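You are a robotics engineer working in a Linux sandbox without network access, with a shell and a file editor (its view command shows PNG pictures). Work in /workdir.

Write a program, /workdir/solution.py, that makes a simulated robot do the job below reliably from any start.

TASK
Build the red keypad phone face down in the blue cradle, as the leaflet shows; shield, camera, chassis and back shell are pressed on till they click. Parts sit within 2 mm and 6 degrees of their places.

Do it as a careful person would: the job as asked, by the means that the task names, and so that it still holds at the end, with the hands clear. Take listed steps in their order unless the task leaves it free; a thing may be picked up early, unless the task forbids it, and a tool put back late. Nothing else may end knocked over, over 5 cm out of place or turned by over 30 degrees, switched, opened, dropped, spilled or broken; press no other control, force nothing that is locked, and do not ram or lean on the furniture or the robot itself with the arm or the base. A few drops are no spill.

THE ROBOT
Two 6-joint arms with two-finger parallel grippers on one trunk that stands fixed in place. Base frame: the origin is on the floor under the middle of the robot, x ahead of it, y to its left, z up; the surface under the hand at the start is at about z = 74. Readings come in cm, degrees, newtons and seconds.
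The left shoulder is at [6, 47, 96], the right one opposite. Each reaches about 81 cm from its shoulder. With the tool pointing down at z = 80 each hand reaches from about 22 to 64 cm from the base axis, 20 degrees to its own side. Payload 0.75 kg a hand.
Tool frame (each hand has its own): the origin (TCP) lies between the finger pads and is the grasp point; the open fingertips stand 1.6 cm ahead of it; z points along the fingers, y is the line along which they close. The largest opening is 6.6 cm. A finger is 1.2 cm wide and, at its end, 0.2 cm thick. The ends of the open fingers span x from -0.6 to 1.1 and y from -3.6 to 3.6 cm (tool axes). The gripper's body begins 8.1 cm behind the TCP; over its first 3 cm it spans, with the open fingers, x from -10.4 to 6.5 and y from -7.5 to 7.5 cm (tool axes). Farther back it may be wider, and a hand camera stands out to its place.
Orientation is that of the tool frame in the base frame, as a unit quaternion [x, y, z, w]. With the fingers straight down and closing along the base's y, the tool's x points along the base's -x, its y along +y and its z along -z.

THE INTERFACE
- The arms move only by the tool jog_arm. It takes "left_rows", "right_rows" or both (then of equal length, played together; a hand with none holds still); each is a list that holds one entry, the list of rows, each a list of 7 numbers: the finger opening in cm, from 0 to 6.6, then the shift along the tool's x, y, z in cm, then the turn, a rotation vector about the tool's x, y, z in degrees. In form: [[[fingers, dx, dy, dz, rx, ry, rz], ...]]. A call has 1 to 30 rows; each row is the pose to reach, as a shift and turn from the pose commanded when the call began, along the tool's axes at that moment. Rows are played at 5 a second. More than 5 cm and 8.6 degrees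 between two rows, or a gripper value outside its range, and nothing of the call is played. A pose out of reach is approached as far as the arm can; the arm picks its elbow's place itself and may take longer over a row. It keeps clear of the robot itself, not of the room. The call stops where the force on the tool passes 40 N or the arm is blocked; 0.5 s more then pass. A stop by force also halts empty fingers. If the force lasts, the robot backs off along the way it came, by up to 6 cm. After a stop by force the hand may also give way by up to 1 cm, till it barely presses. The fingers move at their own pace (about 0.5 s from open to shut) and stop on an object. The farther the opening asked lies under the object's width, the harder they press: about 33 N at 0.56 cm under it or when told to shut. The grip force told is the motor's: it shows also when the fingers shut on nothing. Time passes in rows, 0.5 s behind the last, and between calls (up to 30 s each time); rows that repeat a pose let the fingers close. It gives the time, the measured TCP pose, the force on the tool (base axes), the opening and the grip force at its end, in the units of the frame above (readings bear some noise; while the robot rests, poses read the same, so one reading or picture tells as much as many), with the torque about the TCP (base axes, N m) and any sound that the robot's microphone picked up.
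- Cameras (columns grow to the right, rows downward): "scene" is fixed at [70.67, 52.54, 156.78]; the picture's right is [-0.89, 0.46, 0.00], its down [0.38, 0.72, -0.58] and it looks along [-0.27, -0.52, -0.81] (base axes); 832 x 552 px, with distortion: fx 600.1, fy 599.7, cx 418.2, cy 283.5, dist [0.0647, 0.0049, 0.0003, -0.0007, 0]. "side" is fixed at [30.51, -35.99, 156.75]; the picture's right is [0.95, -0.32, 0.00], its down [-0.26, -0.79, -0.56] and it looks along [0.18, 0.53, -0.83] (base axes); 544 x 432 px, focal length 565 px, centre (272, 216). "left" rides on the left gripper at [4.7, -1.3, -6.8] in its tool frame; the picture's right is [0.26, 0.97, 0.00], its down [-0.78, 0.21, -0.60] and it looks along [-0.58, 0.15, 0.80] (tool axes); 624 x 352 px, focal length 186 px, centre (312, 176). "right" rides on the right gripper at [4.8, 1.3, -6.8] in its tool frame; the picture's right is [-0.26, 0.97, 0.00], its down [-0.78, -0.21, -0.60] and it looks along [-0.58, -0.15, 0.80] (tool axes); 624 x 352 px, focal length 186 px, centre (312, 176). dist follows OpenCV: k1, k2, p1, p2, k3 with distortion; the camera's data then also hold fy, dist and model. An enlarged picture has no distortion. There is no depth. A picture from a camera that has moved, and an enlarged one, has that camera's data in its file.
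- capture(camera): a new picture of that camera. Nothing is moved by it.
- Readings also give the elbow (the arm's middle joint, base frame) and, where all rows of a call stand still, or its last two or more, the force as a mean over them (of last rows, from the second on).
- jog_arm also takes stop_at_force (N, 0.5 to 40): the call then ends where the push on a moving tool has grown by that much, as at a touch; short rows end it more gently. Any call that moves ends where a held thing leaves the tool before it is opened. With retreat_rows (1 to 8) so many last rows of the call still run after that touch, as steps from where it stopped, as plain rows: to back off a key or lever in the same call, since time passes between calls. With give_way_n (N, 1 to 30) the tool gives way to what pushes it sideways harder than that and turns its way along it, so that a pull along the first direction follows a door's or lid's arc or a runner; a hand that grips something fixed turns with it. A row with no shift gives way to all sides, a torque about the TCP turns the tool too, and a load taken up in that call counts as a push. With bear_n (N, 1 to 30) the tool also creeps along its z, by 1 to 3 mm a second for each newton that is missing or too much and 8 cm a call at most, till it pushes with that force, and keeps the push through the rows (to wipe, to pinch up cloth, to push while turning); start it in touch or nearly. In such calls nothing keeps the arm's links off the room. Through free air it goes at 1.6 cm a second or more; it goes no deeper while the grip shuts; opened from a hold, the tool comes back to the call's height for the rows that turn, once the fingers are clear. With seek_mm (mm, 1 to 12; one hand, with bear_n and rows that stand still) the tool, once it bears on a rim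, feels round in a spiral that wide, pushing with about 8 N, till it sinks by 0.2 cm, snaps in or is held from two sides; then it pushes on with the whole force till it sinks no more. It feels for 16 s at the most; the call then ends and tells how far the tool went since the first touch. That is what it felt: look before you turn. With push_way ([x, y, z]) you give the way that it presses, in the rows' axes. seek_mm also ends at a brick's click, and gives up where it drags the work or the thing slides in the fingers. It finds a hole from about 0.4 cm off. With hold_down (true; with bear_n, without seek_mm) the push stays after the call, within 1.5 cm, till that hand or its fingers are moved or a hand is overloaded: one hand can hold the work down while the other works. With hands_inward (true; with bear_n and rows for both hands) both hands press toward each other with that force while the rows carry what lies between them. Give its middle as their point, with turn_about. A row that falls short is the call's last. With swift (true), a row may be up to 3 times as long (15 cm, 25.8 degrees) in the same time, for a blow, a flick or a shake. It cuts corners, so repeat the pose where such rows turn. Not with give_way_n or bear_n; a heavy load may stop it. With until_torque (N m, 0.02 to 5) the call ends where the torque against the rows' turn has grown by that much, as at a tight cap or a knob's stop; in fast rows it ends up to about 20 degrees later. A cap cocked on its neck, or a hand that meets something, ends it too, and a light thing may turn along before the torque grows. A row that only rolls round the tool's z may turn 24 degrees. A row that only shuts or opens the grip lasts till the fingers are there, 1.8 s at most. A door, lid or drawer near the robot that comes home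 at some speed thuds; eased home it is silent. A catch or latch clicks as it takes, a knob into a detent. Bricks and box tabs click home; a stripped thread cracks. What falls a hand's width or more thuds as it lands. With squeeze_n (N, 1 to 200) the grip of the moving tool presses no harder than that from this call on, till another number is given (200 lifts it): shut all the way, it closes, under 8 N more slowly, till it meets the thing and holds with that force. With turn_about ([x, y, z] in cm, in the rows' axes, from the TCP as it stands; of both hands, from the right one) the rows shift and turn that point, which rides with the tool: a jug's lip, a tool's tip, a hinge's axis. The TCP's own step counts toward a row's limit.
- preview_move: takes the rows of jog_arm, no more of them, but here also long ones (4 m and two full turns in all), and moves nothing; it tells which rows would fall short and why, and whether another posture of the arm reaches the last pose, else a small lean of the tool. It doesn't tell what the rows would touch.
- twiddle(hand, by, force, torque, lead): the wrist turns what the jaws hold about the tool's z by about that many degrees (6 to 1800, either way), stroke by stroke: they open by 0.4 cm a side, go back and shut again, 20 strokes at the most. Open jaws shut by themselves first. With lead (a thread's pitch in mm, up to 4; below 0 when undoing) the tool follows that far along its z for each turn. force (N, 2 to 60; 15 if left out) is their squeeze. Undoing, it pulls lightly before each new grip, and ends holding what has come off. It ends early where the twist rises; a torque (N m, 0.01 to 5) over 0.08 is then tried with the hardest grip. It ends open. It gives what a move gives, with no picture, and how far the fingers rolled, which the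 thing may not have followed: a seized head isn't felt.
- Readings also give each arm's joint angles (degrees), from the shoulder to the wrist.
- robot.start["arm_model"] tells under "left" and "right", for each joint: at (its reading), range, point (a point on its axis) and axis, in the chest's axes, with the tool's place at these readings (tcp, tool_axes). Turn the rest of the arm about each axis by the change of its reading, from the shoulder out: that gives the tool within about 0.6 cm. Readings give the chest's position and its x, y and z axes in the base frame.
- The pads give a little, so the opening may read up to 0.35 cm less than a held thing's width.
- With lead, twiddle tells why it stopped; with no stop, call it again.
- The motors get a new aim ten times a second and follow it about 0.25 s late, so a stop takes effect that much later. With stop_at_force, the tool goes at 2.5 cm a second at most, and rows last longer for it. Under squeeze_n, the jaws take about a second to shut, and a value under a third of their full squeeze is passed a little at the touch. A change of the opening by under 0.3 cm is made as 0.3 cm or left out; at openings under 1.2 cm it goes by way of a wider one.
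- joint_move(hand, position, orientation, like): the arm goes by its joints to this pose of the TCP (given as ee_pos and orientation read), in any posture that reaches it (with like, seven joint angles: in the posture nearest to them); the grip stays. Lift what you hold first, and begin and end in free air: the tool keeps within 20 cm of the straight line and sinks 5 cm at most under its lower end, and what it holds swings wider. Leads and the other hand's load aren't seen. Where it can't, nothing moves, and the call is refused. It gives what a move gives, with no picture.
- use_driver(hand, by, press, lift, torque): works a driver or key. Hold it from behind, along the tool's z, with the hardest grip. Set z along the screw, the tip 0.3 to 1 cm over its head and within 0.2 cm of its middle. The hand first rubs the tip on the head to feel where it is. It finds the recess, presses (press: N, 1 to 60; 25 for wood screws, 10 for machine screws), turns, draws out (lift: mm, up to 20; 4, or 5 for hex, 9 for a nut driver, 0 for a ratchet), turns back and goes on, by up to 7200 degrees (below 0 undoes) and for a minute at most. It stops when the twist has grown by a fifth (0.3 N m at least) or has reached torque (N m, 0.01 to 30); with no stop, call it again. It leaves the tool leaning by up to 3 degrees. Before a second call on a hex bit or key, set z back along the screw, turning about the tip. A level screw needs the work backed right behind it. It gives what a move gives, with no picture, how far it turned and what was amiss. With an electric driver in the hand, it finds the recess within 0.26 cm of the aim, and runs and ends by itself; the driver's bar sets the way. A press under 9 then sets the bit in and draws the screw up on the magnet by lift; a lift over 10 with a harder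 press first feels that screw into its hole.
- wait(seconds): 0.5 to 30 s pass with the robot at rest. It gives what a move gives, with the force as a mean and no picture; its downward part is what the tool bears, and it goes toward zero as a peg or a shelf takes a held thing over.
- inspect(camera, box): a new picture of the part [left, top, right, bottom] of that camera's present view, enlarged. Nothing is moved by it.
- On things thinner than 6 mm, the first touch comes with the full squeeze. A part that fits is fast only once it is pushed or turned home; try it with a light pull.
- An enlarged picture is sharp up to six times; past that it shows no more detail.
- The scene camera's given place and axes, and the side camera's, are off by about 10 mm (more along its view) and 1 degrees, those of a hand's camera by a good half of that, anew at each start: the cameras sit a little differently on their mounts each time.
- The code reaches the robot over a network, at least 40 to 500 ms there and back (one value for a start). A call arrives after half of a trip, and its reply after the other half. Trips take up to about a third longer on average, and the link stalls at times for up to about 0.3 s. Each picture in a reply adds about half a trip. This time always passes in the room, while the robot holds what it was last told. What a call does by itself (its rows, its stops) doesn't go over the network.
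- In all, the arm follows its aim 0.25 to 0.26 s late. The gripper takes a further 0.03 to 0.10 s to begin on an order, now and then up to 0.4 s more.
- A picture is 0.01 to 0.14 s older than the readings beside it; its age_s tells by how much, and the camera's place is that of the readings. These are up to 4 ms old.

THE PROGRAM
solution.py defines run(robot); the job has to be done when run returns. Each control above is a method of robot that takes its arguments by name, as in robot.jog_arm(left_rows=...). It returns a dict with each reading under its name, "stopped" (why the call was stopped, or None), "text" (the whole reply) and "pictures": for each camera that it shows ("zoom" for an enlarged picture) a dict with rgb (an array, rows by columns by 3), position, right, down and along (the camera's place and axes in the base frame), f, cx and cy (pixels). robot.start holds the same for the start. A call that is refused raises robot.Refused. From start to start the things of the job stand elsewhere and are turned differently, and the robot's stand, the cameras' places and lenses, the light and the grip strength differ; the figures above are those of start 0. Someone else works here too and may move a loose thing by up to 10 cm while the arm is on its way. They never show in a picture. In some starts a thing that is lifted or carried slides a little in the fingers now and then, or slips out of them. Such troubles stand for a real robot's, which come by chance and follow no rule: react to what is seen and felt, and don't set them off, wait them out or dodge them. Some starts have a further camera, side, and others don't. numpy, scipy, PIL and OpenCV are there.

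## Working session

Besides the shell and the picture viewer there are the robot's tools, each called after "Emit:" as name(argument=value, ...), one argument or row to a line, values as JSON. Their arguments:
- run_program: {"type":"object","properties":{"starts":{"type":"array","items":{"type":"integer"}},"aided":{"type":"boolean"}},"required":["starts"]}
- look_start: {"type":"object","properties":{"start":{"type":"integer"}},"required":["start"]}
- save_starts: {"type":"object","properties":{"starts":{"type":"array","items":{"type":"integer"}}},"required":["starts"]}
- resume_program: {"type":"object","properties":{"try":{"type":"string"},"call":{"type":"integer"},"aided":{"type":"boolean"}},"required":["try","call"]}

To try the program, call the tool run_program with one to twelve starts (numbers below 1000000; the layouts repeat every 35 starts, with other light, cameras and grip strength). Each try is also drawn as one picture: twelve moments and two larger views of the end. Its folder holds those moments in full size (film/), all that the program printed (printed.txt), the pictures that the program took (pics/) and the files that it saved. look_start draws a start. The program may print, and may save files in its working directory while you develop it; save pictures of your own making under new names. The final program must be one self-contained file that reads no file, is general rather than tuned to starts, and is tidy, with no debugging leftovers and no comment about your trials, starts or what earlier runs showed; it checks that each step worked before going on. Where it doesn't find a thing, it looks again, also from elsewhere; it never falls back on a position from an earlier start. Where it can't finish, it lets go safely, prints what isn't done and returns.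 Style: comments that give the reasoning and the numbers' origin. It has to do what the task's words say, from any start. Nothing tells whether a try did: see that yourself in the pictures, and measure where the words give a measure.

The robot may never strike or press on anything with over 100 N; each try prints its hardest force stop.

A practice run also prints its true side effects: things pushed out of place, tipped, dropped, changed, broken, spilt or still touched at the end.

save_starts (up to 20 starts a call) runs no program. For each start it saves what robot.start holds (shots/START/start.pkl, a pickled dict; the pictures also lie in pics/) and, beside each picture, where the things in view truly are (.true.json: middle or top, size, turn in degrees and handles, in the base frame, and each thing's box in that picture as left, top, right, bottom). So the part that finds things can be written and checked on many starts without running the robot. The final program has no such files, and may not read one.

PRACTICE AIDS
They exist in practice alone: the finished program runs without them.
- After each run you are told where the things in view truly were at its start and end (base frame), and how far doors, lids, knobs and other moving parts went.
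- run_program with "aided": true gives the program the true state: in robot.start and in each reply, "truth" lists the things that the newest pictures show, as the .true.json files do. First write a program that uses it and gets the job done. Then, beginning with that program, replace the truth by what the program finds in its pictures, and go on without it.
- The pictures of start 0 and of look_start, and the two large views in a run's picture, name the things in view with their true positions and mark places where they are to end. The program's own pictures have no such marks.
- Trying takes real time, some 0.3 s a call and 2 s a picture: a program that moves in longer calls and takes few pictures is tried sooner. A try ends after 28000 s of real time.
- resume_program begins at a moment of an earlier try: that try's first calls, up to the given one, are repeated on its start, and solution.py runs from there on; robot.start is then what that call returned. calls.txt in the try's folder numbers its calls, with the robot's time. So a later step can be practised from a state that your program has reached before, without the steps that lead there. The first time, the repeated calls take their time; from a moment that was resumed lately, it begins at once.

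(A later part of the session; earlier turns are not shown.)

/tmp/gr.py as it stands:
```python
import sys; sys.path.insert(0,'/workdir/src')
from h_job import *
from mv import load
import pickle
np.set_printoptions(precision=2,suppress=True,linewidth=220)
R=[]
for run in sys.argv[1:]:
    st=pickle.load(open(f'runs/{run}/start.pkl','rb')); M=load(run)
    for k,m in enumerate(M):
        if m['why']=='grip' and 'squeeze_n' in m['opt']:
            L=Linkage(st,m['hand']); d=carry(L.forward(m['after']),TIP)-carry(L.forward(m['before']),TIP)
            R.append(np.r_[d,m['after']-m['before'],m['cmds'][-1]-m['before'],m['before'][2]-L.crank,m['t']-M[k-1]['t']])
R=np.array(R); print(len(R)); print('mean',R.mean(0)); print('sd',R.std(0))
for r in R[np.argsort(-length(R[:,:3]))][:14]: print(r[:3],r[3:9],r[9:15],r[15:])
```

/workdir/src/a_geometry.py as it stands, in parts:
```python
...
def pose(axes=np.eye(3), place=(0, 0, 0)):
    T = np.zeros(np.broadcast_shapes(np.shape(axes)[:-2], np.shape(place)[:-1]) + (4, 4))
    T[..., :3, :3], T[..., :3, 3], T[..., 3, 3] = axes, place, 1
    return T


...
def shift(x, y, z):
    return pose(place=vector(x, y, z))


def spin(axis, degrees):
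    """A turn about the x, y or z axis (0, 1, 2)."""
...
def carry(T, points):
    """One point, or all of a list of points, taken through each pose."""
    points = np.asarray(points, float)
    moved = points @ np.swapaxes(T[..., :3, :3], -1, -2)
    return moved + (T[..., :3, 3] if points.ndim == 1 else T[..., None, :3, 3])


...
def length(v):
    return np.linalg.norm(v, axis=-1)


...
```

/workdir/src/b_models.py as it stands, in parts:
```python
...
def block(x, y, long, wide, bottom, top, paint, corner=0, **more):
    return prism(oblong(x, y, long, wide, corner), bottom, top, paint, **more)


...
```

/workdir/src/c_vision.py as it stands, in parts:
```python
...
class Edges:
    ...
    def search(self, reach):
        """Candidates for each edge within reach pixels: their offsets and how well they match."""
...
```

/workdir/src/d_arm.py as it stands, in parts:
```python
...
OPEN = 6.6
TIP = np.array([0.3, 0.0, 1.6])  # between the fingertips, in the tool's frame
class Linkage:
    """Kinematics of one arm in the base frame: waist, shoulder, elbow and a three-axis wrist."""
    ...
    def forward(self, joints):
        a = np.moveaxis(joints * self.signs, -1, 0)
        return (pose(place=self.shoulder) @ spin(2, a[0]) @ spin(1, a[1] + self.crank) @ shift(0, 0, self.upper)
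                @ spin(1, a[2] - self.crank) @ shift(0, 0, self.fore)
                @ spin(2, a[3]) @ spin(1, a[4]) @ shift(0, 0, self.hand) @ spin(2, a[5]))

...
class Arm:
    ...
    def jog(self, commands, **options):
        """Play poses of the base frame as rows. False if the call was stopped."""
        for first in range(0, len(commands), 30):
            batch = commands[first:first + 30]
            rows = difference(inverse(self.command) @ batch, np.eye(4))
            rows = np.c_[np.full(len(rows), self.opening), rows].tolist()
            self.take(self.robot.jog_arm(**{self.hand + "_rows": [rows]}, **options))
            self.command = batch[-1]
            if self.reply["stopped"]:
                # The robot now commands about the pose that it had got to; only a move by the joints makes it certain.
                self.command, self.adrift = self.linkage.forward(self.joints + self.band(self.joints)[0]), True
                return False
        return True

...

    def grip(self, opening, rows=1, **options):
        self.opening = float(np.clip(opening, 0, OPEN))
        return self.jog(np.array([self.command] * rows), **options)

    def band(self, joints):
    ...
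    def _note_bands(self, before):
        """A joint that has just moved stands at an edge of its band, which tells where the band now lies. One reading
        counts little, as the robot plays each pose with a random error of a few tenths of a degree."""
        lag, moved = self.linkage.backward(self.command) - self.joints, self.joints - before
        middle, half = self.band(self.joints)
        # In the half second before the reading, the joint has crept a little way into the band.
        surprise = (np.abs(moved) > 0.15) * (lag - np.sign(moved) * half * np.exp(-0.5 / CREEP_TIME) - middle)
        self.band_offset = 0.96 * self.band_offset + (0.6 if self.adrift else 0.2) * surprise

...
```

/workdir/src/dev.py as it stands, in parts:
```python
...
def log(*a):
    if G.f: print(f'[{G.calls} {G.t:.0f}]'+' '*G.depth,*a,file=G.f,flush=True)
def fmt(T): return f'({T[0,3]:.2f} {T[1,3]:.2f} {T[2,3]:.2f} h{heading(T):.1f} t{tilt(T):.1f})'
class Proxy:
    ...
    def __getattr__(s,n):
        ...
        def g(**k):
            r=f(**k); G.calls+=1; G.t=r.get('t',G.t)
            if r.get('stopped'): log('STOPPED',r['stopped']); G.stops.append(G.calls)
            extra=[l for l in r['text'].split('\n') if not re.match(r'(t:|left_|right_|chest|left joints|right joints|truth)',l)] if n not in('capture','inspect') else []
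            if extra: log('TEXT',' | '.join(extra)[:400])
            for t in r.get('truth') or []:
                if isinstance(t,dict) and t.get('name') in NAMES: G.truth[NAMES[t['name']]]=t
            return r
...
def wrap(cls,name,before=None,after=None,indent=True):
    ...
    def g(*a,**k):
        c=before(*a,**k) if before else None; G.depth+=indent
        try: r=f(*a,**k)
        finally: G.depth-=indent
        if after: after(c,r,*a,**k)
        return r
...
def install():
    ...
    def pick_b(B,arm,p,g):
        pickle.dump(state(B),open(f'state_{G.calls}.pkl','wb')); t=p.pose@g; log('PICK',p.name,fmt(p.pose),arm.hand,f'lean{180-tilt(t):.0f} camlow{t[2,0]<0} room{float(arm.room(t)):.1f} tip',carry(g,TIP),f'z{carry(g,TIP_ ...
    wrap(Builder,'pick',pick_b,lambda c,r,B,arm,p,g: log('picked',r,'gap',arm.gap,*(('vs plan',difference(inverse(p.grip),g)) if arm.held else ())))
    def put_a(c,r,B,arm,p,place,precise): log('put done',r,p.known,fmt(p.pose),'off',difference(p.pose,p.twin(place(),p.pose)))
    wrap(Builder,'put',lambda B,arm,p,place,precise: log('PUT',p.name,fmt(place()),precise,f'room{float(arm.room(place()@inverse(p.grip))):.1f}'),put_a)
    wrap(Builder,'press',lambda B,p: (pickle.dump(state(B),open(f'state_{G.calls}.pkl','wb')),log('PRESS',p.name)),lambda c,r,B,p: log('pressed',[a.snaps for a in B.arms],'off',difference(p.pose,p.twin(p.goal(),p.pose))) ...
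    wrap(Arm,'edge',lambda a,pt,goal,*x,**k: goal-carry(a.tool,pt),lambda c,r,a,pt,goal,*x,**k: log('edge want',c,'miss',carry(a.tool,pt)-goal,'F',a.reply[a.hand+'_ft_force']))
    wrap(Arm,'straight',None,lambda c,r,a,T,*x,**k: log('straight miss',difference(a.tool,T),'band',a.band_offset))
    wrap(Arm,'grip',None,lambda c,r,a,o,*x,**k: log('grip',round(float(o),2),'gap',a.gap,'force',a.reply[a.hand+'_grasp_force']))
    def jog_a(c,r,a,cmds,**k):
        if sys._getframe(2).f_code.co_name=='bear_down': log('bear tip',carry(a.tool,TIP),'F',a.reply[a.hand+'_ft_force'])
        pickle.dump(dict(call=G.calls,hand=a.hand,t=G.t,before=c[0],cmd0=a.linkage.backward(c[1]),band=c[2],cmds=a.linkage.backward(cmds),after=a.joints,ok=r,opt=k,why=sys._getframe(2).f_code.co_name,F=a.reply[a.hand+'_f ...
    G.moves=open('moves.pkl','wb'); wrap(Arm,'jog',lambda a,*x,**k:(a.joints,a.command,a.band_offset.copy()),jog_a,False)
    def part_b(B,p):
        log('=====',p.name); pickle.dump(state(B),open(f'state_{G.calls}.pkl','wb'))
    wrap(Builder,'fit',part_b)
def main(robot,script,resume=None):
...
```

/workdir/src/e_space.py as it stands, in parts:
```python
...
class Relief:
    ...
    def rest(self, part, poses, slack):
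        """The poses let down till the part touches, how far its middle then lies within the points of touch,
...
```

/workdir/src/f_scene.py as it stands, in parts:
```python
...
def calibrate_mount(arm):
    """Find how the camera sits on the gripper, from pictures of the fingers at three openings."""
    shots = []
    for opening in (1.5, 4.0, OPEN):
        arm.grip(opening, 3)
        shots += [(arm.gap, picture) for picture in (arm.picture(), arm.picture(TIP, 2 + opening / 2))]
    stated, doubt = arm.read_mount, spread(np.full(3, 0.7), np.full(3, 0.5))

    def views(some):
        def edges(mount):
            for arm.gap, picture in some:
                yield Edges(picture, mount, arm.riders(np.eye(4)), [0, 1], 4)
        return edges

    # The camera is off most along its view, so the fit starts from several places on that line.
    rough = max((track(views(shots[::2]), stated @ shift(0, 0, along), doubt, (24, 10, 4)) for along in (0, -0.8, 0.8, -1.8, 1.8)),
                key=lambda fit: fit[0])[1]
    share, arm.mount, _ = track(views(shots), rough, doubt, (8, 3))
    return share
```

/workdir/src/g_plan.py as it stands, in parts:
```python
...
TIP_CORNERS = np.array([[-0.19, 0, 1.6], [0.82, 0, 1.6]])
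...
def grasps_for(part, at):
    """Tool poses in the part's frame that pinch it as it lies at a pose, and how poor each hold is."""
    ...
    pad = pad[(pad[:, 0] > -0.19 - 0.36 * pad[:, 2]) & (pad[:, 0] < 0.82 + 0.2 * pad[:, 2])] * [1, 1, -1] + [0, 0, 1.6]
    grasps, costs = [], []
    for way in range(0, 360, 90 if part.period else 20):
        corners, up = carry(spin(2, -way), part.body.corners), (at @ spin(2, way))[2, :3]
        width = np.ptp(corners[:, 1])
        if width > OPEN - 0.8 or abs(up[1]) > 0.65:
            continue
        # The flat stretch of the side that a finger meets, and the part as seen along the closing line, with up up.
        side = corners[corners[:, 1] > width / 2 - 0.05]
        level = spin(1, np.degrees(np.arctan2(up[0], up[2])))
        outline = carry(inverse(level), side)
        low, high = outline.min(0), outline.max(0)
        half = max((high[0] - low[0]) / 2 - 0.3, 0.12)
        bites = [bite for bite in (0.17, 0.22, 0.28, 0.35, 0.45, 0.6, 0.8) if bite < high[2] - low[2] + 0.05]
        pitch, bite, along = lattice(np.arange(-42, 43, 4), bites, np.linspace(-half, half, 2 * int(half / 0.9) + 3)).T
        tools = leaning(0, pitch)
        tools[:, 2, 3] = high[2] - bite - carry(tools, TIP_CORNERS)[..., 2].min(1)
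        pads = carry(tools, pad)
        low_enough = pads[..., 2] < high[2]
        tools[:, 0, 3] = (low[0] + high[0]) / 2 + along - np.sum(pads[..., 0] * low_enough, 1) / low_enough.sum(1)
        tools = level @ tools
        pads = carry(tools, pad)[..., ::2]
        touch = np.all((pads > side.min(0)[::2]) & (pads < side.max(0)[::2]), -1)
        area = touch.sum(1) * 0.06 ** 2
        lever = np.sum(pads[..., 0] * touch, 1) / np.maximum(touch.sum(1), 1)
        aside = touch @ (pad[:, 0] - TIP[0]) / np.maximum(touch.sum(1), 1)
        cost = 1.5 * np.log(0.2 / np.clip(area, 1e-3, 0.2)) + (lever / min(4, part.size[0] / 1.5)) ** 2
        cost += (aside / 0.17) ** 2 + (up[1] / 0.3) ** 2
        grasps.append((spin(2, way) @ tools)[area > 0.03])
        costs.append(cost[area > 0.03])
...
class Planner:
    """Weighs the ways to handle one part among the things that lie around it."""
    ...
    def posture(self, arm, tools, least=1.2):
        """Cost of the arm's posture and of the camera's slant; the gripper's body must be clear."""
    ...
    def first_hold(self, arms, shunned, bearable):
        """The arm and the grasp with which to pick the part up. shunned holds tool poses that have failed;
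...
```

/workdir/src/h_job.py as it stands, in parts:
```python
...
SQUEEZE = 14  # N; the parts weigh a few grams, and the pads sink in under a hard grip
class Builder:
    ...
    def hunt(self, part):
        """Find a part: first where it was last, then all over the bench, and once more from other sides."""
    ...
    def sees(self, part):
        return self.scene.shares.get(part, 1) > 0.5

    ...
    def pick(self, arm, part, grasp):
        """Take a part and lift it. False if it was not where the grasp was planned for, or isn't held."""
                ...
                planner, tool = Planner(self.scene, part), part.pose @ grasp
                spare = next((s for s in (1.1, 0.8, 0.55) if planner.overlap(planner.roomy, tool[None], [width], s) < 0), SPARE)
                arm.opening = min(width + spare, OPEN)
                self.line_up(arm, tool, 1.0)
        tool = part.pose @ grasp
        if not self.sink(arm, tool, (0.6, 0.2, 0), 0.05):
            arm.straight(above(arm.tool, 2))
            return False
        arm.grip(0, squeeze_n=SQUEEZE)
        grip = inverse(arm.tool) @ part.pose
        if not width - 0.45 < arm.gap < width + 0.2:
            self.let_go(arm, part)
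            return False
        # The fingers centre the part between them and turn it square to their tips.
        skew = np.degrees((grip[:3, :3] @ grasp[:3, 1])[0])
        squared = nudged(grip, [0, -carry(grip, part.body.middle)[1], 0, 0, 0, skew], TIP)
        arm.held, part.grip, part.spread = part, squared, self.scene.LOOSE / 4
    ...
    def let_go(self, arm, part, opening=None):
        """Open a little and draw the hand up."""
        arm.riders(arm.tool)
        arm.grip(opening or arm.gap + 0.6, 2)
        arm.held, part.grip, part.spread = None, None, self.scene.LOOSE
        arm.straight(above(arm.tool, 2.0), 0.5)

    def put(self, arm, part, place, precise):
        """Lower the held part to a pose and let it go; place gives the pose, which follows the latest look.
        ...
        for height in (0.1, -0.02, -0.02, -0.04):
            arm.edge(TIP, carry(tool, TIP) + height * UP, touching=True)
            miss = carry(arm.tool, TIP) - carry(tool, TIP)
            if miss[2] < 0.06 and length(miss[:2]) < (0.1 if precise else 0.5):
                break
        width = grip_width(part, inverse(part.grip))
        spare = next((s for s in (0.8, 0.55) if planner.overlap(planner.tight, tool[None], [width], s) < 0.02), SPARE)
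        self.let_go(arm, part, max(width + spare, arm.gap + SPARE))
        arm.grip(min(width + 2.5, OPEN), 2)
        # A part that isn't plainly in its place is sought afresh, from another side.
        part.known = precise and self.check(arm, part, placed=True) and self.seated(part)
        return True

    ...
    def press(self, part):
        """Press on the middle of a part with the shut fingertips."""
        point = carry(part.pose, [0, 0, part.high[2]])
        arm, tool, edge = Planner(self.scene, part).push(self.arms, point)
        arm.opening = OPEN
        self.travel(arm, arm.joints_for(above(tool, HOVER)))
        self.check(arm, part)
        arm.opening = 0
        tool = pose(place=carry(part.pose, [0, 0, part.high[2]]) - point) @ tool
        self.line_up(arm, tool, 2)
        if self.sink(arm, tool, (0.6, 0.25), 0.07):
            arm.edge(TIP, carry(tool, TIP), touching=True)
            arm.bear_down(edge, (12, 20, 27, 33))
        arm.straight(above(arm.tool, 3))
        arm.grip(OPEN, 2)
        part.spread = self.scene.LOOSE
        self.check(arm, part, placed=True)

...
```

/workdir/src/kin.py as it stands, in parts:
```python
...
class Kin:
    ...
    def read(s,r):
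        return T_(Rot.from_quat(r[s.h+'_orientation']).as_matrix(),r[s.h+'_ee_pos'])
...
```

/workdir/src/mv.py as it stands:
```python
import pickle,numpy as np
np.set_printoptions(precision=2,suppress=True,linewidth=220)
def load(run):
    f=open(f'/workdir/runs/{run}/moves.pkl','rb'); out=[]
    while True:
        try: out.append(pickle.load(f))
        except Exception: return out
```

```bash
cd /workdir && cat >> /tmp/gr.py <<'EOF'
print()
for j in range(6):
    A=np.c_[R[:,9+j],np.ones(len(R))]; c=np.linalg.lstsq(A,R[:,3+j],rcond=None)[0]; print(j,c,'zero at',-c[1]/c[0],'sd',R[:,3+j].std(),'res',(A@c-R[:,3+j]).std())
print(np.corrcoef(R[:,3:9].T))
R2=[]
for run in sys.argv[1:]:
    st=pickle.load(open(f'runs/{run}/start.pkl','rb')); M=load(run)
    for k,m in enumerate(M):
        if m['why']=='grip' and 'squeeze_n' not in m['opt'] and M[k-1]['why']=='follow' and M[k-1]['ok']:
            L=Linkage(st,m['hand']); d=carry(L.forward(m['after']),TIP)-carry(L.forward(m['before']),TIP)
            R2.append(np.r_[d,m['after']-m['before'],m['cmds'][-1]-m['before'],m['before'][2]-L.crank,m['t']-M[k-1]['t']])
R2=np.array(R2); print('free-air grips',len(R2),R2.mean(0),R2.std(0))
for j in range(6):
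    A=np.c_[R2[:,9+j],np.ones(len(R2))]; c=np.linalg.lstsq(A,R2[:,3+j],rcond=None)[0]; print(j,c,'zero at',-c[1]/c[0],'sd',R2[:,3+j].std(),'res',(A@c-R2[:,3+j]).std())
EOF
python3 /tmp/gr.py $(cd runs; ls -d 026*) | tail -22
```

```text
[0.02 0.07 0.19] [ 0.02  0.05 -0.5   0.03  0.61 -0.09] [ 0.19 -0.63 -0.62  0.04  0.39  0.19] [55.54  0.9 ]
[ 0.14 -0.07  0.13] [ 0.03  0.07 -0.49 -0.22  0.46  0.24] [ 0.07 -0.14 -0.9  -0.08  0.32  0.24] [89.55  1.4 ]

0 [ 0.39 -0.01] zero at 0.019514488880573177 sd 0.10288001819908545 res 0.07495227653567327
1 [0.14 0.12] zero at -0.8833472303934876 sd 0.09423242965043373 res 0.0808362433685192
2 [0.48 0.1 ] zero at -0.216349700571788 sd 0.2687497906855424 res 0.16324354385869574
3 [0.9  0.02] zero at -0.02143511460335229 sd 0.26604734973880095 res 0.1929863176033032
4 [0.67 0.02] zero at -0.022797692896480523 sd 0.2987838411142069 res 0.20649425291481288
5 [ 0.76 -0.02] zero at 0.026383243119203332 sd 0.3192935096515948 res 0.23387452905694517
[[ 1.    0.03 -0.1  -0.47  0.01  0.66]
 [ 0.03  1.   -0.67 -0.03  0.45  0.03]
 [-0.1  -0.67  1.    0.05 -0.81 -0.01]
 [-0.47 -0.03  0.05  1.    0.11 -0.8 ]
 [ 0.01  0.45 -0.81  0.11  1.   -0.1 ]
 [ 0.66  0.03 -0.01 -0.8  -0.1   1.  ]]
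free-air grips 120 [  0.02  -0.02   0.14   0.01  -0.1   -0.09   0.01   0.12  -0.03   0.02  -2.61  -0.57  -0.01   0.18  -0.05  58.09 -17.62] [  0.07   0.08   0.12   0.04   0.14   0.23   0.17   0.28   0.21   0.08   0.76   0.32   0.18   0.3    0.21  18.55 125.73]
0 [0.35 0.  ] zero at -0.012294055251879078 sd 0.04126656134492778 res 0.03143964522761586
1 [0.1  0.17] zero at -1.6391772886208096 sd 0.14399752702233898 res 0.1204695555630845
2 [0.29 0.07] zero at -0.2487808337164923 sd 0.23210922166479445 res 0.21244664493252227
3 [0.46 0.01] zero at -0.020594528635990723 sd 0.16571033367876079 res 0.14334191342750374
4 [0.54 0.02] zero at -0.04062494949718787 sd 0.27995801019549116 res 0.2289849496283971
5 [ 0.56 -0.  ] zero at 0.006361173402099747 sd 0.21113451355456003 res 0.17354785749178867
```

```bash
cd /workdir && cat > /tmp/gr2.py <<'EOF'
import sys; sys.path.insert(0,'/workdir/src')
from h_job import *
from mv import load
import pickle
np.set_printoptions(precision=2,suppress=True,linewidth=220)
D={}
for run in sys.argv[1:]:
    st=pickle.load(open(f'runs/{run}/start.pkl','rb')); M=load(run)
    for k,m in enumerate(M):
        if not m['ok'] or k==0 or not M[k-1]['ok'] or M[k-1]['hand']!=m['hand'] or m['F'][2]>3: continue
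        if m['why']=='edge':
            L=Linkage(st,m['hand']); d=length(L.forward(m['cmds'][-1])[:3,3]-L.forward(m['cmd0'])[:3,3])
            key=f"edge rows{min(len(m['cmds']),4)}"+(' tiny' if d<.1 else '')
        elif m['why']=='grip': key=f"grip{len(m['cmds'])}"+('sq' if m['opt'] else '')
        else: continue
        D.setdefault(key,[]).append(np.r_[m['cmd0']-m['before'],m['cmds'][-1]-m['after'],m['after']-m['before']-(m['cmds'][-1]-m['cmd0'])])
for key in sorted(D):
    R=np.array(D[key]); print(key,len(R),'corr',np.array([np.corrcoef(R[:,j],R[:,6+j])[0,1] for j in(3,4,5)]),'sd before',R[:,3:6].std(0),'after',R[:,9:12].std(0),'change',R[:,15:18].std(0))
EOF
python3 /tmp/gr2.py $(cd runs; ls -d 026*)
```

```text
edge rows1 139 corr [0.91 0.77 0.89] sd before [0.22 0.36 0.33] after [0.22 0.36 0.3 ] change [0.09 0.24 0.15]
edge rows1 tiny 74 corr [0.94 0.96 0.94] sd before [0.25 0.49 0.29] after [0.24 0.47 0.27] change [0.09 0.14 0.1 ]
edge rows2 560 corr [0.84 0.55 0.58] sd before [0.23 0.35 0.29] after [0.21 0.38 0.28] change [0.13 0.35 0.26]
edge rows3 422 corr [0.74 0.27 0.55] sd before [0.21 0.36 0.26] after [0.2  0.35 0.28] change [0.15 0.43 0.26]
edge rows4 90 corr [0.71 0.45 0.56] sd before [0.27 0.34 0.31] after [0.24 0.27 0.28] change [0.19 0.33 0.28]
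grip1sq 76 corr [0.12 0.52 0.27] sd before [0.2  0.34 0.29] after [0.19 0.24 0.26] change [0.26 0.3  0.33]
grip2 192 corr [0.37 0.61 0.59] sd before [0.17 0.35 0.23] after [0.16 0.28 0.21] change [0.18 0.29 0.2 ]
grip3 24 corr [0.39 0.43 0.62] sd before [0.12 0.19 0.22] after [0.15 0.16 0.24] change [0.15 0.19 0.2 ]
```

```bash
cd /workdir && python3 - <<'EOF'
p='src/d_arm.py'; s=open(p).read()
s=s.replace('''    def grip(self, opening, rows=1, **options):
        self.opening = float(np.clip(opening, 0, OPEN))
        return self.jog(np.array([self.command] * rows), **options)
''','''    def grip(self, opening, seconds=0.5, **options):
        """Work the fingers. While a row stands still the wrist wanders by some 0.3 degrees, 1 mm at the tips,
        so the row is a tiny move and the fingers get their time in a rest."""
        self.opening = float(np.clip(opening, 0, OPEN))
        self.jog(shift(0, 0, [0.04]) @ self.command, **options)
        self.take(self.robot.wait(seconds=seconds))
''')
open(p,'w').write(s)
p='src/f_scene.py'; s=open(p).read()
s=s.replace("arm.grip(opening, 3)","arm.grip(opening, 1)")
open(p,'w').write(s)
p='src/h_job.py'; s=open(p).read()
s=s.replace("arm.grip(0, squeeze_n=SQUEEZE)","arm.grip(0, 1.2, squeeze_n=SQUEEZE)").replace("arm.gap + 0.6, 2)","arm.gap + 0.6)").replace("OPEN), 2)","OPEN))").replace("arm.grip(OPEN, 2)","arm.grip(OPEN)")
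open(p,'w').write(s)
p='src/dev.py'; s=open(p).read()
s=s.replace("wrap(Arm,'grip',None,lambda c,r,a,o,*x,**k: log('grip',round(float(o),2),'gap',a.gap,'force',a.reply[a.hand+'_grasp_force']))","wrap(Arm,'grip',lambda a,*x,**k: carry(a.tool,TIP),lambda c,r,a,o,*x,**k: log('grip',round(float(o),2),'gap',a.gap,'force',a.reply[a.hand+'_grasp_force'],'moved',carry(a.tool,TIP)-c))")
s=s.replace("if extra: log('TEXT'","extra=[l for l in extra if not l.startswith('stop')]\n            if extra: log('TEXT'")
open(p,'w').write(s)
EOF
cat > solution.py <<'EOF'
import sys; sys.path.insert(0,'/workdir/src')
import dev
from h_job import *
def script(B):
    p=B.scene.parts[5]; arm=B.arms[0]; edge=p.body
    def take(name,body,want):
        p.body=body; P=Planner(B.scene,p); g,c=grasps_for(p,p.pose)
        c=c+P.posture(arm,p.pose@g)+want(g); g=g[c.argmin()]
        ok=B.pick(arm,p,g); print(name,ok,arm.gap,B.scene.shares.get(p)); return ok
    def lay(T):
        B.put(arm,p,lambda:T,False); B.hunt(p); print('lies',dev.fmt(p.pose))
    low=lambda g,z:30*abs(carry(g,TIP_CORNERS)[...,2].min(1)-z)
    spot=shift(-1.5,15,MAT)@spin(2,90)
    if take('sim',block(0.707,0,2.627,1.817,0.091,0.443,'steel'),lambda g:low(g,0.16)) and B.sees(p): lay(spot)
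    else:
        if arm.held: B.let_go(arm,p); B.hunt(p)
        p.body=edge; a,g=Planner(B.scene,p).first_hold([arm],[],99); B.pick(arm,p,g); lay(spot)
    if take('edge',edge,lambda g:low(g,-0.08)+abs(carry(g,TIP)[:,0])): lay(spot)
def run(robot): dev.main(robot,script,'/workdir/runs/026_start11/state_261.pkl')
EOF
```

```text
(no output)
```

Emit:
resume_program(
  try="026_start11",
  call=261,
)

```text
start 11: the program ran to its end; ended at 388 s after 0 calls; force stops 0; side effects: none; picture: runs/027_start11/film.png
truly, at the start (base frame, cm): front housing middle [53.0, 17.0, 75.6], turned -90.0 degrees; display module middle [40.5, 33.8, 75.3], turned -90.0 degrees; rubber keypad middle [40.5, 17.0, 75.4], turned -90.0 degrees; earpiece capsule middle [44.5, 21.8, 74.6], turned -100.0 degrees; blue microphone middle [38.7, -12.4, 74.6], turned -90.0 degrees; green main board middle [53.0, -3.0, 75.3], turned -90.0 degrees; brass buzzer motor middle [39.9, -0.1, 74.6], turned -86.0 degrees; round loudspeaker middle [54.5, 32.7, 74.7], turned -75.0 degrees; white torch lamp middle [43.7, 28.0, 74.7], turned -72.0 degrees; yellow battery middle [40.5, -17.2, 75.4], turned -90.0 degrees; processor shield middle [44.3, -2.5, 74.6], turned -87.0 degrees; camera module middle [43.4, -10.4, 74.9], turned -96.0 degrees; grey chassis middle [53.0, 26.0, 75.7], turned -90.0 degrees; red back shell middle [53.0, -12.0, 75.5], turned -90.0 degrees; stage clip middle [40.3, -31.0, 75.8], turned -90.0 degrees; microscope column middle [57.0, -29.8, 83.3], turned -90.0 degrees
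truly, at the end (base frame, cm): front housing middle [46.5, 7.0, 75.9], turned -90.0 degrees; display module middle [48.6, 7.0, 75.8], turned -90.0 degrees; rubber keypad middle [43.6, 7.0, 75.7], turned -90.0 degrees; earpiece capsule middle [51.8, 7.0, 75.8], turned -90.0 degrees; blue microphone middle [41.0, 6.9, 75.9], turned -88.0 degrees; green main board middle [53.0, -3.0, 75.3], turned -90.0 degrees; brass buzzer motor middle [39.9, -0.1, 74.6], turned -86.0 degrees; round loudspeaker middle [54.5, 32.7, 74.7], turned -75.0 degrees; white torch lamp middle [43.7, 28.0, 74.7], turned -72.0 degrees; yellow battery middle [40.5, -17.2, 75.4], turned -90.0 degrees; processor shield middle [44.3, -2.5, 74.6], turned -87.0 degrees; camera module middle [43.4, -10.4, 74.9], turned -96.0 degrees; grey chassis middle [53.0, 26.0, 75.7], turned -90.0 degrees; red back shell middle [53.0, -12.0, 75.5], turned -90.0 degrees; keypad phone leaflet middle [71.1, 4.2, 87.3], turned -89.0 degrees; teal back cover middle [43.8, 60.5, 76.3], turned -90.0 degrees
    low, high = outline.min(0), outline.max(0)
                ~~~~~~~~~~~^^^
    return umr_minimum(a, axis, None, out, keepdims, initial, where)
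ValueError: zero-size array to reduction operation minimum which has no identity

calls 261 t 0 real 0 cpu 1 stops [] fitted 5
```

```bash
cd /workdir && python3 - <<'EOF'
p='src/g_plan.py'; s=open(p).read()
s=s.replace("side = corners[corners[:, 1] > width / 2 - 0.05]","side = corners[corners[:, 1] > corners[:, 1].max() - 0.05]")
s=s.replace("        tools = level @ tools\n","        tools = shift(0, corners[:, 1].mean(), 0) @ level @ tools\n")
open(p,'w').write(s)
EOF
```

```text
(no output)
```

Emit:
resume_program(
  try="026_start11",
  call=261,
)

```text
start 11: the program ran to its end; ended at 454 s after 37 calls; force stops 0; side effects: none; picture: runs/028_start11/film.png
truly, at the start (base frame, cm): front housing middle [53.0, 17.0, 75.6], turned -90.0 degrees; display module middle [40.5, 33.8, 75.3], turned -90.0 degrees; rubber keypad middle [40.5, 17.0, 75.4], turned -90.0 degrees; earpiece capsule middle [44.5, 21.8, 74.6], turned -100.0 degrees; blue microphone middle [38.7, -12.4, 74.6], turned -90.0 degrees; green main board middle [53.0, -3.0, 75.3], turned -90.0 degrees; brass buzzer motor middle [39.9, -0.1, 74.6], turned -86.0 degrees; round loudspeaker middle [54.5, 32.7, 74.7], turned -75.0 degrees; white torch lamp middle [43.7, 28.0, 74.7], turned -72.0 degrees; yellow battery middle [40.5, -17.2, 75.4], turned -90.0 degrees; processor shield middle [44.3, -2.5, 74.6], turned -87.0 degrees; camera module middle [43.4, -10.4, 74.9], turned -96.0 degrees; grey chassis middle [53.0, 26.0, 75.7], turned -90.0 degrees; red back shell middle [53.0, -12.0, 75.5], turned -90.0 degrees; stage clip middle [40.3, -31.0, 75.8], turned -90.0 degrees; microscope column middle [57.0, -29.8, 83.3], turned -90.0 degrees
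truly, at the end (base frame, cm): front housing middle [46.5, 7.0, 75.9], turned -90.0 degrees; display module middle [48.6, 7.0, 75.8], turned -90.0 degrees; rubber keypad middle [43.6, 7.0, 75.7], turned -90.0 degrees; earpiece capsule middle [51.8, 7.0, 75.8], turned -90.0 degrees; blue microphone middle [41.0, 6.9, 75.9], turned -88.0 degrees; green main board middle [53.0, -3.0, 75.3], turned -90.0 degrees; brass buzzer motor middle [39.9, -0.1, 74.6], turned -86.0 degrees; round loudspeaker middle [54.5, 32.7, 74.7], turned -75.0 degrees; white torch lamp middle [43.7, 28.0, 74.7], turned -72.0 degrees; yellow battery middle [40.5, -17.2, 75.4], turned -90.0 degrees; processor shield middle [44.3, -2.5, 74.6], turned -87.0 degrees; camera module middle [43.4, -10.4, 74.9], turned -96.0 degrees; grey chassis middle [53.0, 26.0, 75.7], turned -90.0 degrees; red back shell middle [53.0, -12.0, 75.5], turned -90.0 degrees; stage clip middle [40.3, -36.5, 75.8], turned -90.0 degrees; stage plate middle [40.5, -45.0, 74.9], turned -90.0 degrees
sim False 3.01 None
                                                                                                                         ~~~~~~~^^^^^^^^
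  File "/workdir/src/a_geometry.py", line 41, in inverse
    back = np.swapaxes(T[..., :3, :3], -1, -2)
                       ~^^^^^^^^^^^^^
TypeError: 'NoneType' object is not subscriptable

calls 298 t 453 real 72 cpu 3 stops [] fitted 5
```

```bash
cd /workdir && cut -c1-180 runs/028_start11/log.txt | head -44
```

```text
[261 0] PICK board (6.51 -10.00 1.11 h0.0 t0.2) left lean42 camlowFalse room-11.7 tip [-0.7  0.   0.6] z0.27 w1.82
[266 402]  fit#1 l agr0.76 inn [-0.34  0.32 -0.07 -0.09  0.13  0.44] 
[267 407]   TEXT left hand out of reach, approached as far as the arm can: row 11 (row 11: joint 2 at its end (1 is at the shoulder); short by 0.7 cm and 1.0 degrees)
[267 407]  straight miss [-12.33  10.16  10.5   -7.36  -8.88  -0.6 ] band [ 0.02  4.35 -2.67  0.47  1.31  0.91]
[268 411]  straight miss [-13.03  10.79   6.29  -4.71  -5.51  -0.75] band [ 0.02  6.73 -4.06  0.72  2.    1.53]
[269 414]   TEXT left hand out of reach, approached as far as the arm can: row 11 (row 11: joint 2 at its end (1 is at the shoulder); short by 0.9 cm and 1.0 degrees)
[269 414]  straight miss [-13.22  11.01   5.45  -4.04  -4.82  -0.97] band [ 0.02  8.82 -5.46  0.96  2.74  2.16]
[270 417]  straight miss [-13.82  11.43   3.31  -2.46  -3.13  -1.1 ] band [ 0.01 10.31 -6.62  1.17  3.37  2.64]
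[271 420]   TEXT left hand out of reach, approached as far as the arm can: row 9 (row 9: joint 2 at its end (1 is at the shoulder); short by 0.3 cm and 1.0 degrees)
[271 420]  straight miss [-14.03  11.56   2.92  -2.21  -2.63  -0.96] band [ 0.01 11.55 -7.68  1.29  3.96  3.04]
[272 422]  straight miss [-14.37  12.13   1.19  -0.99  -1.48  -1.26] band [ 0.01 12.37 -8.6   1.46  4.51  3.43]
[273 424]  straight miss [-14.3   12.02   1.94  -1.2   -1.82  -1.12] band [ 0.01 13.09 -9.12  1.54  4.8   3.63]
[275 424]  fit#2 l agr0.76 inn [ 0.16 -0.19  0.09  0.06 -0.12  0.06] keypa0.84 micro0.84
[276 427]   TEXT left hand out of reach, approached as far as the arm can: row 1 (row 1: joint 2 at its end (1 is at the shoulder); short by 0.4 cm and 0.0 degrees)
[277 428]   TEXT left hand out of reach, approached as far as the arm can: row 2 (row 2: joint 2 at its end (1 is at the shoulder); short by 0.4 cm and 0.0 degrees)
[277 428]  edge want [ 14.14 -11.89  -2.53] miss [-14.11  11.81   2.61] F [-12.8, 10.1, 4.1]
[278 429]   TEXT left hand out of reach, approached as far as the arm can: row 2 (row 2: joint 2 at its end (1 is at the shoulder); short by 0.4 cm and 0.0 degrees)
[279 431]   TEXT left hand out of reach, approached as far as the arm can: row 2 (row 2: joint 2 at its end (1 is at the shoulder); short by 0.4 cm and 0.0 degrees)
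[279 431]  edge want [ 14.11 -11.81  -3.01] miss [-14.17  11.72   2.87] F [-8.8, 7.9, 3.9]
[280 432]   TEXT left hand out of reach, approached as far as the arm can: row 2 (row 2: joint 2 at its end (1 is at the shoulder); short by 0.5 cm and 0.0 degrees)
[281 433]   TEXT left hand out of reach, approached as far as the arm can: row 2 (row 2: joint 2 at its end (1 is at the shoulder); short by 0.4 cm and 0.0 degrees)
[281 433]  edge want [ 14.17 -11.72  -3.07] miss [-13.77  11.48   3.93] F [-13.6, 10.9, 4.5]
[282 434]   TEXT left hand out of reach, approached as far as the arm can: row 2 (row 2: joint 2 at its end (1 is at the shoulder); short by 0.4 cm and 0.0 degrees)
[283 436]   TEXT left hand out of reach, approached as far as the arm can: row 2 (row 2: joint 2 at its end (1 is at the shoulder); short by 0.4 cm and 0.0 degrees)
[283 436]  edge want [ 13.77 -11.48  -3.93] miss [-13.85  11.33   3.31] F [-9.6, 6.4, 2.8]
[284 437]   TEXT left hand out of reach, approached as far as the arm can: row 2 (row 2: joint 2 at its end (1 is at the shoulder); short by 0.4 cm and 0.0 degrees)
[285 438]   TEXT left hand out of reach, approached as far as the arm can: row 2 (row 2: joint 2 at its end (1 is at the shoulder); short by 0.4 cm and 0.0 degrees)
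[285 438]  edge want [ 13.85 -11.33  -3.31] miss [-13.55  11.16   4.03] F [-4.9, 4.3, 3.8]
[286 440]   TEXT left hand out of reach, approached as far as the arm can: row 2 (row 2: joint 2 at its end (1 is at the shoulder); short by 0.4 cm and 0.0 degrees)
[287 441]   TEXT left hand out of reach, approached as far as the arm can: row 2 (row 2: joint 2 at its end (1 is at the shoulder); short by 0.4 cm and 0.0 degrees)
[287 441]  edge want [ 13.55 -11.16  -4.03] miss [-13.35  10.99   4.58] F [-14.8, 10.4, 4.4]
[288 442]   TEXT left hand out of reach, approached as far as the arm can: row 2 (row 2: joint 2 at its end (1 is at the shoulder); short by 0.4 cm and 0.0 degrees)
[289 443]   TEXT left hand out of reach, approached as far as the arm can: row 2 (row 2: joint 2 at its end (1 is at the shoulder); short by 0.4 cm and 0.0 degrees)
[289 443]  edge want [ 13.35 -10.99  -4.58] miss [-13.34  10.89   4.14] F [-4.9, 3.2, 3.8]
[290 445]   TEXT left hand out of reach, approached as far as the arm can: row 2 (row 2: joint 2 at its end (1 is at the shoulder); short by 0.5 cm and 0.0 degrees)
[291 446]   TEXT left hand out of reach, approached as far as the arm can: row 2 (row 2: joint 2 at its end (1 is at the shoulder); short by 0.4 cm and 0.0 degrees)
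[291 446]  edge want [ 13.34 -10.89  -4.14] miss [-13.29  10.81   3.97] F [-4.2, 4.1, 4.4]
[292 447]   TEXT left hand out of reach, approached as far as the arm can: row 2 (row 2: joint 2 at its end (1 is at the shoulder); short by 0.4 cm and 0.0 degrees)
[293 448]   TEXT left hand out of reach, approached as far as the arm can: row 2 (row 2: joint 2 at its end (1 is at the shoulder); short by 0.4 cm and 0.0 degrees)
[293 448]  edge want [ 13.29 -10.81  -3.97] miss [-13.18  10.7    4.11] F [-13.3, 10.2, 4.4]
[294 450]   TEXT left hand out of reach, approached as far as the arm can: row 6 (row 6: the arm would meet the robot's body; short by 1.1 cm and 0.0 degrees)
[294 450]  straight miss [-21.15  16.74  -4.15  -0.44   4.3   -3.27] band [ -0.09  22.9  -32.66   1.46  16.85  10.37]
[294 450] picked False gap 3.01
[294 450] PICK board (6.52 -10.03 1.12 h0.0 t0.3) left lean30 camlowFalse room1.4 tip [-3.5   0.   -0.01] z-0.25 w4.70
```

```bash
cd /workdir && python3 - <<'EOF'
p='src/d_arm.py'; s=open(p).read()
s=s.replace('''            if self.reply["stopped"]:
                # The robot''','''            if self.reply["stopped"] or "out of reach" in self.reply["text"]:
                # The robot''')
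s=s.replace("self.band_offset = 0.96 * self.band_offset + (0.6 if self.adrift else 0.2) * surprise","self.band_offset = np.clip(0.96 * self.band_offset + 0.2 * np.clip(surprise, -1, 1), -0.8, 0.8)")
open(p,'w').write(s)
EOF
cat > solution.py <<'EOF'
import sys; sys.path.insert(0,'/workdir/src')
import dev
from h_job import *
def script(B):
    p=B.scene.parts[5]; arm=B.arms[0]; edge=p.body
    def take(name,body,want):
        p.body=body; P=Planner(B.scene,p); g,c=grasps_for(p,p.pose)
        c=c+P.posture(arm,p.pose@g)+want(g); g=g[c.argmin()]; assert np.isfinite(c.min())
        ok=B.pick(arm,p,g); print(name,ok,arm.gap,B.scene.shares.get(p)); 
        if ok and B.sees(p): lay(spot)
        else:
            if arm.held: B.let_go(arm,p)
            B.hunt(p); print('still',dev.fmt(p.pose))
    def lay(T):
        B.put(arm,p,lambda:T,False); B.hunt(p); print('lies',dev.fmt(p.pose))
    low=lambda g,z:30*abs(carry(g,TIP_CORNERS)[...,2].min(1)-z)
    spot=shift(-1.9,15,MAT)@spin(2,90)
    while not arm.held: a,g=Planner(B.scene,p).first_hold([arm],[],99); B.pick(arm,p,g)
    lay(spot)
    take('sim',block(0.707,0,2.627,1.817,0.091,0.443,'steel'),lambda g:low(g,0.16))
    take('edge',edge,lambda g:low(g,-0.08)+abs(carry(g,TIP)[:,0]))
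def run(robot): dev.main(robot,script,'/workdir/runs/026_start11/state_261.pkl')
EOF
```

```text
(no output)
```

Emit:
resume_program(
  try="026_start11",
  call=261,
)

```text
start 11: the program ran to its end; ended at 576 s after 124 calls; force stops 0; side effects: none; picture: runs/029_start11/film.png
truly, at the start (base frame, cm): front housing middle [53.0, 17.0, 75.6], turned -90.0 degrees; display module middle [40.5, 33.8, 75.3], turned -90.0 degrees; rubber keypad middle [40.5, 17.0, 75.4], turned -90.0 degrees; earpiece capsule middle [44.5, 21.8, 74.6], turned -100.0 degrees; blue microphone middle [38.7, -12.4, 74.6], turned -90.0 degrees; green main board middle [53.0, -3.0, 75.3], turned -90.0 degrees; brass buzzer motor middle [39.9, -0.1, 74.6], turned -86.0 degrees; round loudspeaker middle [54.5, 32.7, 74.7], turned -75.0 degrees; white torch lamp middle [43.7, 28.0, 74.7], turned -72.0 degrees; yellow battery middle [40.5, -17.2, 75.4], turned -90.0 degrees; processor shield middle [44.3, -2.5, 74.6], turned -87.0 degrees; camera module middle [43.4, -10.4, 74.9], turned -96.0 degrees; grey chassis middle [53.0, 26.0, 75.7], turned -90.0 degrees; red back shell middle [53.0, -12.0, 75.5], turned -90.0 degrees; stage clip middle [40.3, -31.0, 75.8], turned -90.0 degrees; microscope column middle [57.0, -29.8, 83.3], turned -90.0 degrees
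truly, at the end (base frame, cm): front housing middle [46.5, 7.0, 75.9], turned -90.0 degrees; display module middle [48.6, 7.0, 75.8], turned -90.0 degrees; rubber keypad middle [43.6, 7.0, 75.7], turned -90.0 degrees; earpiece capsule middle [51.8, 7.0, 75.8], turned -90.0 degrees; blue microphone middle [41.0, 6.9, 75.9], turned -88.0 degrees; green main board middle [44.8, 21.8, 75.3], turned -1.0 degrees; brass buzzer motor middle [39.9, -0.1, 74.6], turned -86.0 degrees; round loudspeaker middle [54.5, 32.7, 74.7], turned -75.0 degrees; white torch lamp middle [43.7, 28.0, 74.7], turned -72.0 degrees; yellow battery middle [40.5, -17.2, 75.4], turned -90.0 degrees; processor shield middle [44.3, -2.5, 74.6], turned -87.0 degrees; camera module middle [43.4, -10.4, 74.9], turned -96.0 degrees; grey chassis middle [53.7, 25.8, 75.3], turned -90.0 degrees; red back shell middle [53.0, -12.0, 75.5], turned -90.0 degrees; keypad phone leaflet middle [71.1, 4.2, 87.3], turned -89.0 degrees; stage clip middle [40.3, -36.5, 75.8], turned -90.0 degrees
lies (-1.88 14.98 1.10 h91.6 t0.0)
sim True 2.51 0.5733385979950404
lies (-1.52 14.75 1.10 h89.5 t0.2)
edge True 4.62 0.6695641500662126
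lies (-1.73 14.82 1.10 h89.4 t0.1)
calls 385 t 574 real 257 cpu 13 stops [] fitted 5
```

```bash
cd /workdir && grep -v -E "straight miss|resting" runs/029_start11/log.txt | cut -c1-150 | grep -E "PICK|grip|picked|find|STOP|TEXT|PUT|put done" | head -50
```

```text
[261 0] PICK board (6.51 -10.00 1.11 h0.0 t0.2) left lean30 camlowFalse room1.9 tip [-3.5   0.   -0.01] z-0.25 w4.70
[281 426]  grip 0.0 gap 4.62 force 13.0 moved [ 0.   -0.18  0.12]
[284 428]  fit#3 l agr0.74 inn [-0.03  0.01 -0.03 -0.02  0.05 -0.01] board0.79 shiel0.73 grip [-0.01  0.03  0.03 -0.25 -0.33  0.11]
[284 428] picked True gap 4.62 vs plan [-0.03 -0.    0.16  0.13 -0.72  0.2 ]
[284 428] PUT board (-1.90 15.00 0.40 h90.0 t0.0) False room12.8
[287 434]  fit#4 l agr0.68 inn [-0.    0.03  0.07  0.08  0.06  0.1 ] board0.73 grip [-0.01 -0.   -0.    0.03  0.15  0.01]
[290 437]  fit#5 l agr0.65 inn [ 0.   -0.02  0.02  0.05  0.12 -0.04] board0.66 grip [ 0.03  0.01 -0.02 -0.04  0.1   0.2 ]
[299 450]  grip 5.14 gap 5.24 force 3.3 moved [ 0.09 -0.03  0.01]
[302 455]  grip 6.6 gap 6.6 force 0.0 moved [ 0.04 -0.09  0.21]
[302 455] put done True False (-1.76 14.91 1.24 h89.5 t0.2) off [ 0.14 -0.09  0.84  0.13 -0.13 -0.49]
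[305 457]  find board True (-1.88 14.98 1.10 h91.6 t0.0)
[305 457] PICK board (-1.88 14.98 1.10 h91.6 t0.0) left lean2 camlowFalse room22.9 tip [ 0.71 -0.04  0.18] z0.16 w2.63
[316 478]  grip 0.0 gap 2.51 force 13.2 moved [ 0.03  0.04 -0.01]
[319 480]  fit#12 l agr0.63 inn [-0.02 -0.01 -0.04  0.02 -0.07  0.02] board0.57 grip [-0.05  0.    0.01 -0.11  0.06  0.28]
[319 480] picked True gap 2.51 vs plan [ 0.   -0.07 -0.02  0.24 -0.07  0.28]
[319 480] PUT board (-1.90 15.00 0.40 h90.0 t0.0) False room21.3
[322 484]  fit#13 l agr0.69 inn [-0.01 -0.02  0.04 -0.01  0.01  0.04] board0.68 grip [-0.    0.01 -0.   -0.05  0.01 -0.06]
[325 487]  fit#14 l agr0.62 inn [ 0.   -0.   -0.03  0.02 -0.03  0.02] board0.51 lamp0.79 grip [-0.   -0.    0.   -0.02  0.01 -0.01]
[339 506]  grip 3.43 gap 3.47 force 0.7 moved [ 0.01 -0.13  0.01]
[342 511]  grip 5.13 gap 5.12 force 0.1 moved [-0.09  0.03  0.11]
[342 511] put done True False (-1.57 14.81 1.02 h89.3 t1.3) off [ 0.33 -0.19  0.62 -0.81 -1.   -0.68]
[345 513]  find board True (-1.52 14.75 1.10 h89.5 t0.2)
[345 513] PICK board (-1.52 14.75 1.10 h89.5 t0.2) left lean2 camlowFalse room31.3 tip [-0.04  0.   -0.1 ] z-0.11 w4.70
[361 546]  grip 0.0 gap 4.62 force 11.6 moved [ 0.03 -0.04 -0.  ]
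[364 548]  fit#21 l agr0.66 inn [ 0.03 -0.01  0.01 -0.05 -0.03 -0.04] board0.67 grip [ 0.    0.01  0.01  0.44 -0.15 -0.18]
[364 548] picked True gap 4.62 vs plan [-0.03 -0.02  0.    0.26  0.28 -0.19]
[364 548] PUT board (-1.90 15.00 0.40 h90.0 t0.0) False room30.5
[367 551]  fit#22 l agr0.67 inn [-0.02 -0.01  0.02 -0.   -0.1   0.  ] board0.69 grip [-0.    0.    0.   -0.04 -0.03 -0.07]
[370 554]  fit#23 l agr0.66 inn [-0.01  0.02  0.03 -0.06 -0.09  0.05] board0.68 grip [ 0.   -0.   -0.   -0.01 -0.02  0.01]
[379 567]  grip 5.55 gap 5.55 force 1.0 moved [-0.09  0.06 -0.4 ]
[382 572]  grip 6.6 gap 6.6 force 0.2 moved [-0.01 -0.    0.08]
[382 572] put done True False (-1.74 14.88 0.95 h89.6 t0.9) off [ 0.16 -0.12  0.55 -0.47 -0.81 -0.4 ]
[385 574]  find board True (-1.73 14.82 1.10 h89.4 t0.1)
```

```bash
cd /workdir
cat > /tmp/puts.py <<'EOF'
import sys,re,glob
out={}
for f in sorted(sum([glob.glob(f'/workdir/runs/{r}/log.txt') for r in sys.argv[1:]],[])):
    L=open(f).read().split('\n'); cur=None
    for l in L:
        m=re.search(r'PICK (\w+).* z(-?[\d.]+) w',l)
        if m: z=float(m[2])
        m=re.search(r'vs plan \[(.*)\]',l)
        if m: z+=float(m[1].split()[2])
        m=re.search(r'PUT (\w+).*\) (True|False)',l)
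        if m: cur=(m[1],[]) if m[2]=='True' else None
        m=re.search(r'edge want.*miss \[(.*?)\]',l)
        if m and cur: cur[1].append([float(x) for x in m[1].split()])
        m=re.search(r'put done True (\w+) .*off \[(.*)\]',l)
        if m and cur:
            e=cur[1][-1]; out.setdefault(cur[0],[]).append(f"z{z:.2f} n{len(cur[1])} ({e[0]:.2f} {e[1]:.2f} {e[2]:.2f}){'' if m[1]=='True' else ' BAD'}"); cur=None
for k,v in out.items(): print(k[:6],' | '.join(v))
EOF
python3 /tmp/puts.py '026*'
```

```text
housin z0.09 n9 (-0.08 -0.00 0.11) | z0.06 n7 (-0.01 0.03 0.01) | z0.07 n8 (-0.03 0.01 0.06) | z-0.02 n9 (-0.05 -0.05 0.07) | z-0.04 n7 (-0.00 -0.03 0.08) | z-0.05 n11 (-0.05 0.04 0.06)
displa z0.17 n10 (-0.03 0.08 -0.13) | z0.14 n11 (-0.03 0.08 -0.00) | z0.18 n7 (-0.07 0.02 -0.06) | z0.20 n13 (-0.02 0.06 -0.16) | z0.25 n7 (-0.02 0.02 0.05) | z0.21 n10 (0.01 -0.02 0.01)
keypad z0.29 n8 (0.07 -0.06 0.07) | z0.36 n7 (-0.01 0.00 0.00) | z0.30 n7 (0.01 -0.04 -0.00) | z0.30 n6 (-0.08 0.04 -0.11) | z0.44 n6 (-0.04 0.04 -0.09) | z0.36 n9 (-0.02 0.01 0.05)
earpie z0.16 n12 (0.01 -0.01 -0.02) | z0.10 n8 (0.03 0.03 -0.06) | z0.26 n13 (-0.07 0.06 -0.07) | z0.14 n9 (-0.08 0.03 -0.10) | z0.16 n8 (-0.04 0.04 -0.11) | z0.26 n11 (0.02 -0.00 0.08)
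microp z0.05 n11 (-0.04 -0.10 0.05) | z0.09 n12 (-0.04 -0.05 -0.05) | z0.10 n6 (0.00 0.05 0.04) | z0.20 n13 (-0.01 -0.03 0.02) | z0.13 n8 (0.04 0.07 0.06) | z0.21 n8 (0.01 0.00 0.04)
board z-0.24 n9 (-0.01 -0.07 0.05) | z-0.09 n12 (-0.02 0.02 -0.06) | z-0.29 n6 (-0.01 0.08 -0.16) | z-0.21 n8 (0.04 -0.00 0.05) | z-0.32 n10 (-0.02 -0.07 0.10)
shield z0.05 n12 (-0.00 -0.02 0.10) | z0.09 n12 (0.07 0.01 0.05) | z0.03 n13 (0.03 -0.05 0.06) | z0.07 n8 (0.01 0.04 0.07)
camera z0.36 n15 (0.08 -0.09 0.14) | z0.44 n6 (0.03 -0.03 0.07) | z0.09 n9 (-0.03 0.01 -0.07) | z0.04 n7 (0.01 0.05 0.04)
buzzer z0.10 n11 (0.03 -0.06 -0.09) | z0.11 n9 (-0.03 0.08 -0.09) | z0.11 n11 (-0.04 0.06 -0.00) | z0.18 n7 (0.04 -0.07 0.02)
chassi z0.11 n8 (-0.01 -0.04 0.08) | z0.15 n11 (-0.03 -0.01 -0.08) | z0.10 n9 (0.05 -0.01 0.07) | z0.14 n13 (0.07 -0.02 0.12)
loudsp z0.25 n7 (-0.01 0.01 -0.12) | z0.24 n5 (-0.05 0.05 -0.13) | z0.15 n9 (0.00 -0.02 0.02) | z0.09 n9 (0.03 0.04 0.07)
lamp z0.09 n10 (0.00 0.04 -0.01) | z0.16 n6 (-0.06 -0.01 0.02) | z0.17 n14 (-0.07 0.04 -0.03) | z0.24 n5 (-0.05 0.06 -0.10)
batter z0.16 n12 (0.01 -0.04 0.06) | z0.03 n8 (-0.01 -0.04 0.07) | z0.08 n8 (0.20 -0.16 0.22) BAD | z0.15 n8 (-0.04 -0.03 0.05)
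shell z0.21 n15 (-0.04 0.04 0.19) | z0.13 n12 (-0.09 0.02 -0.10) | z0.10 n9 (0.01 0.02 0.12)
```

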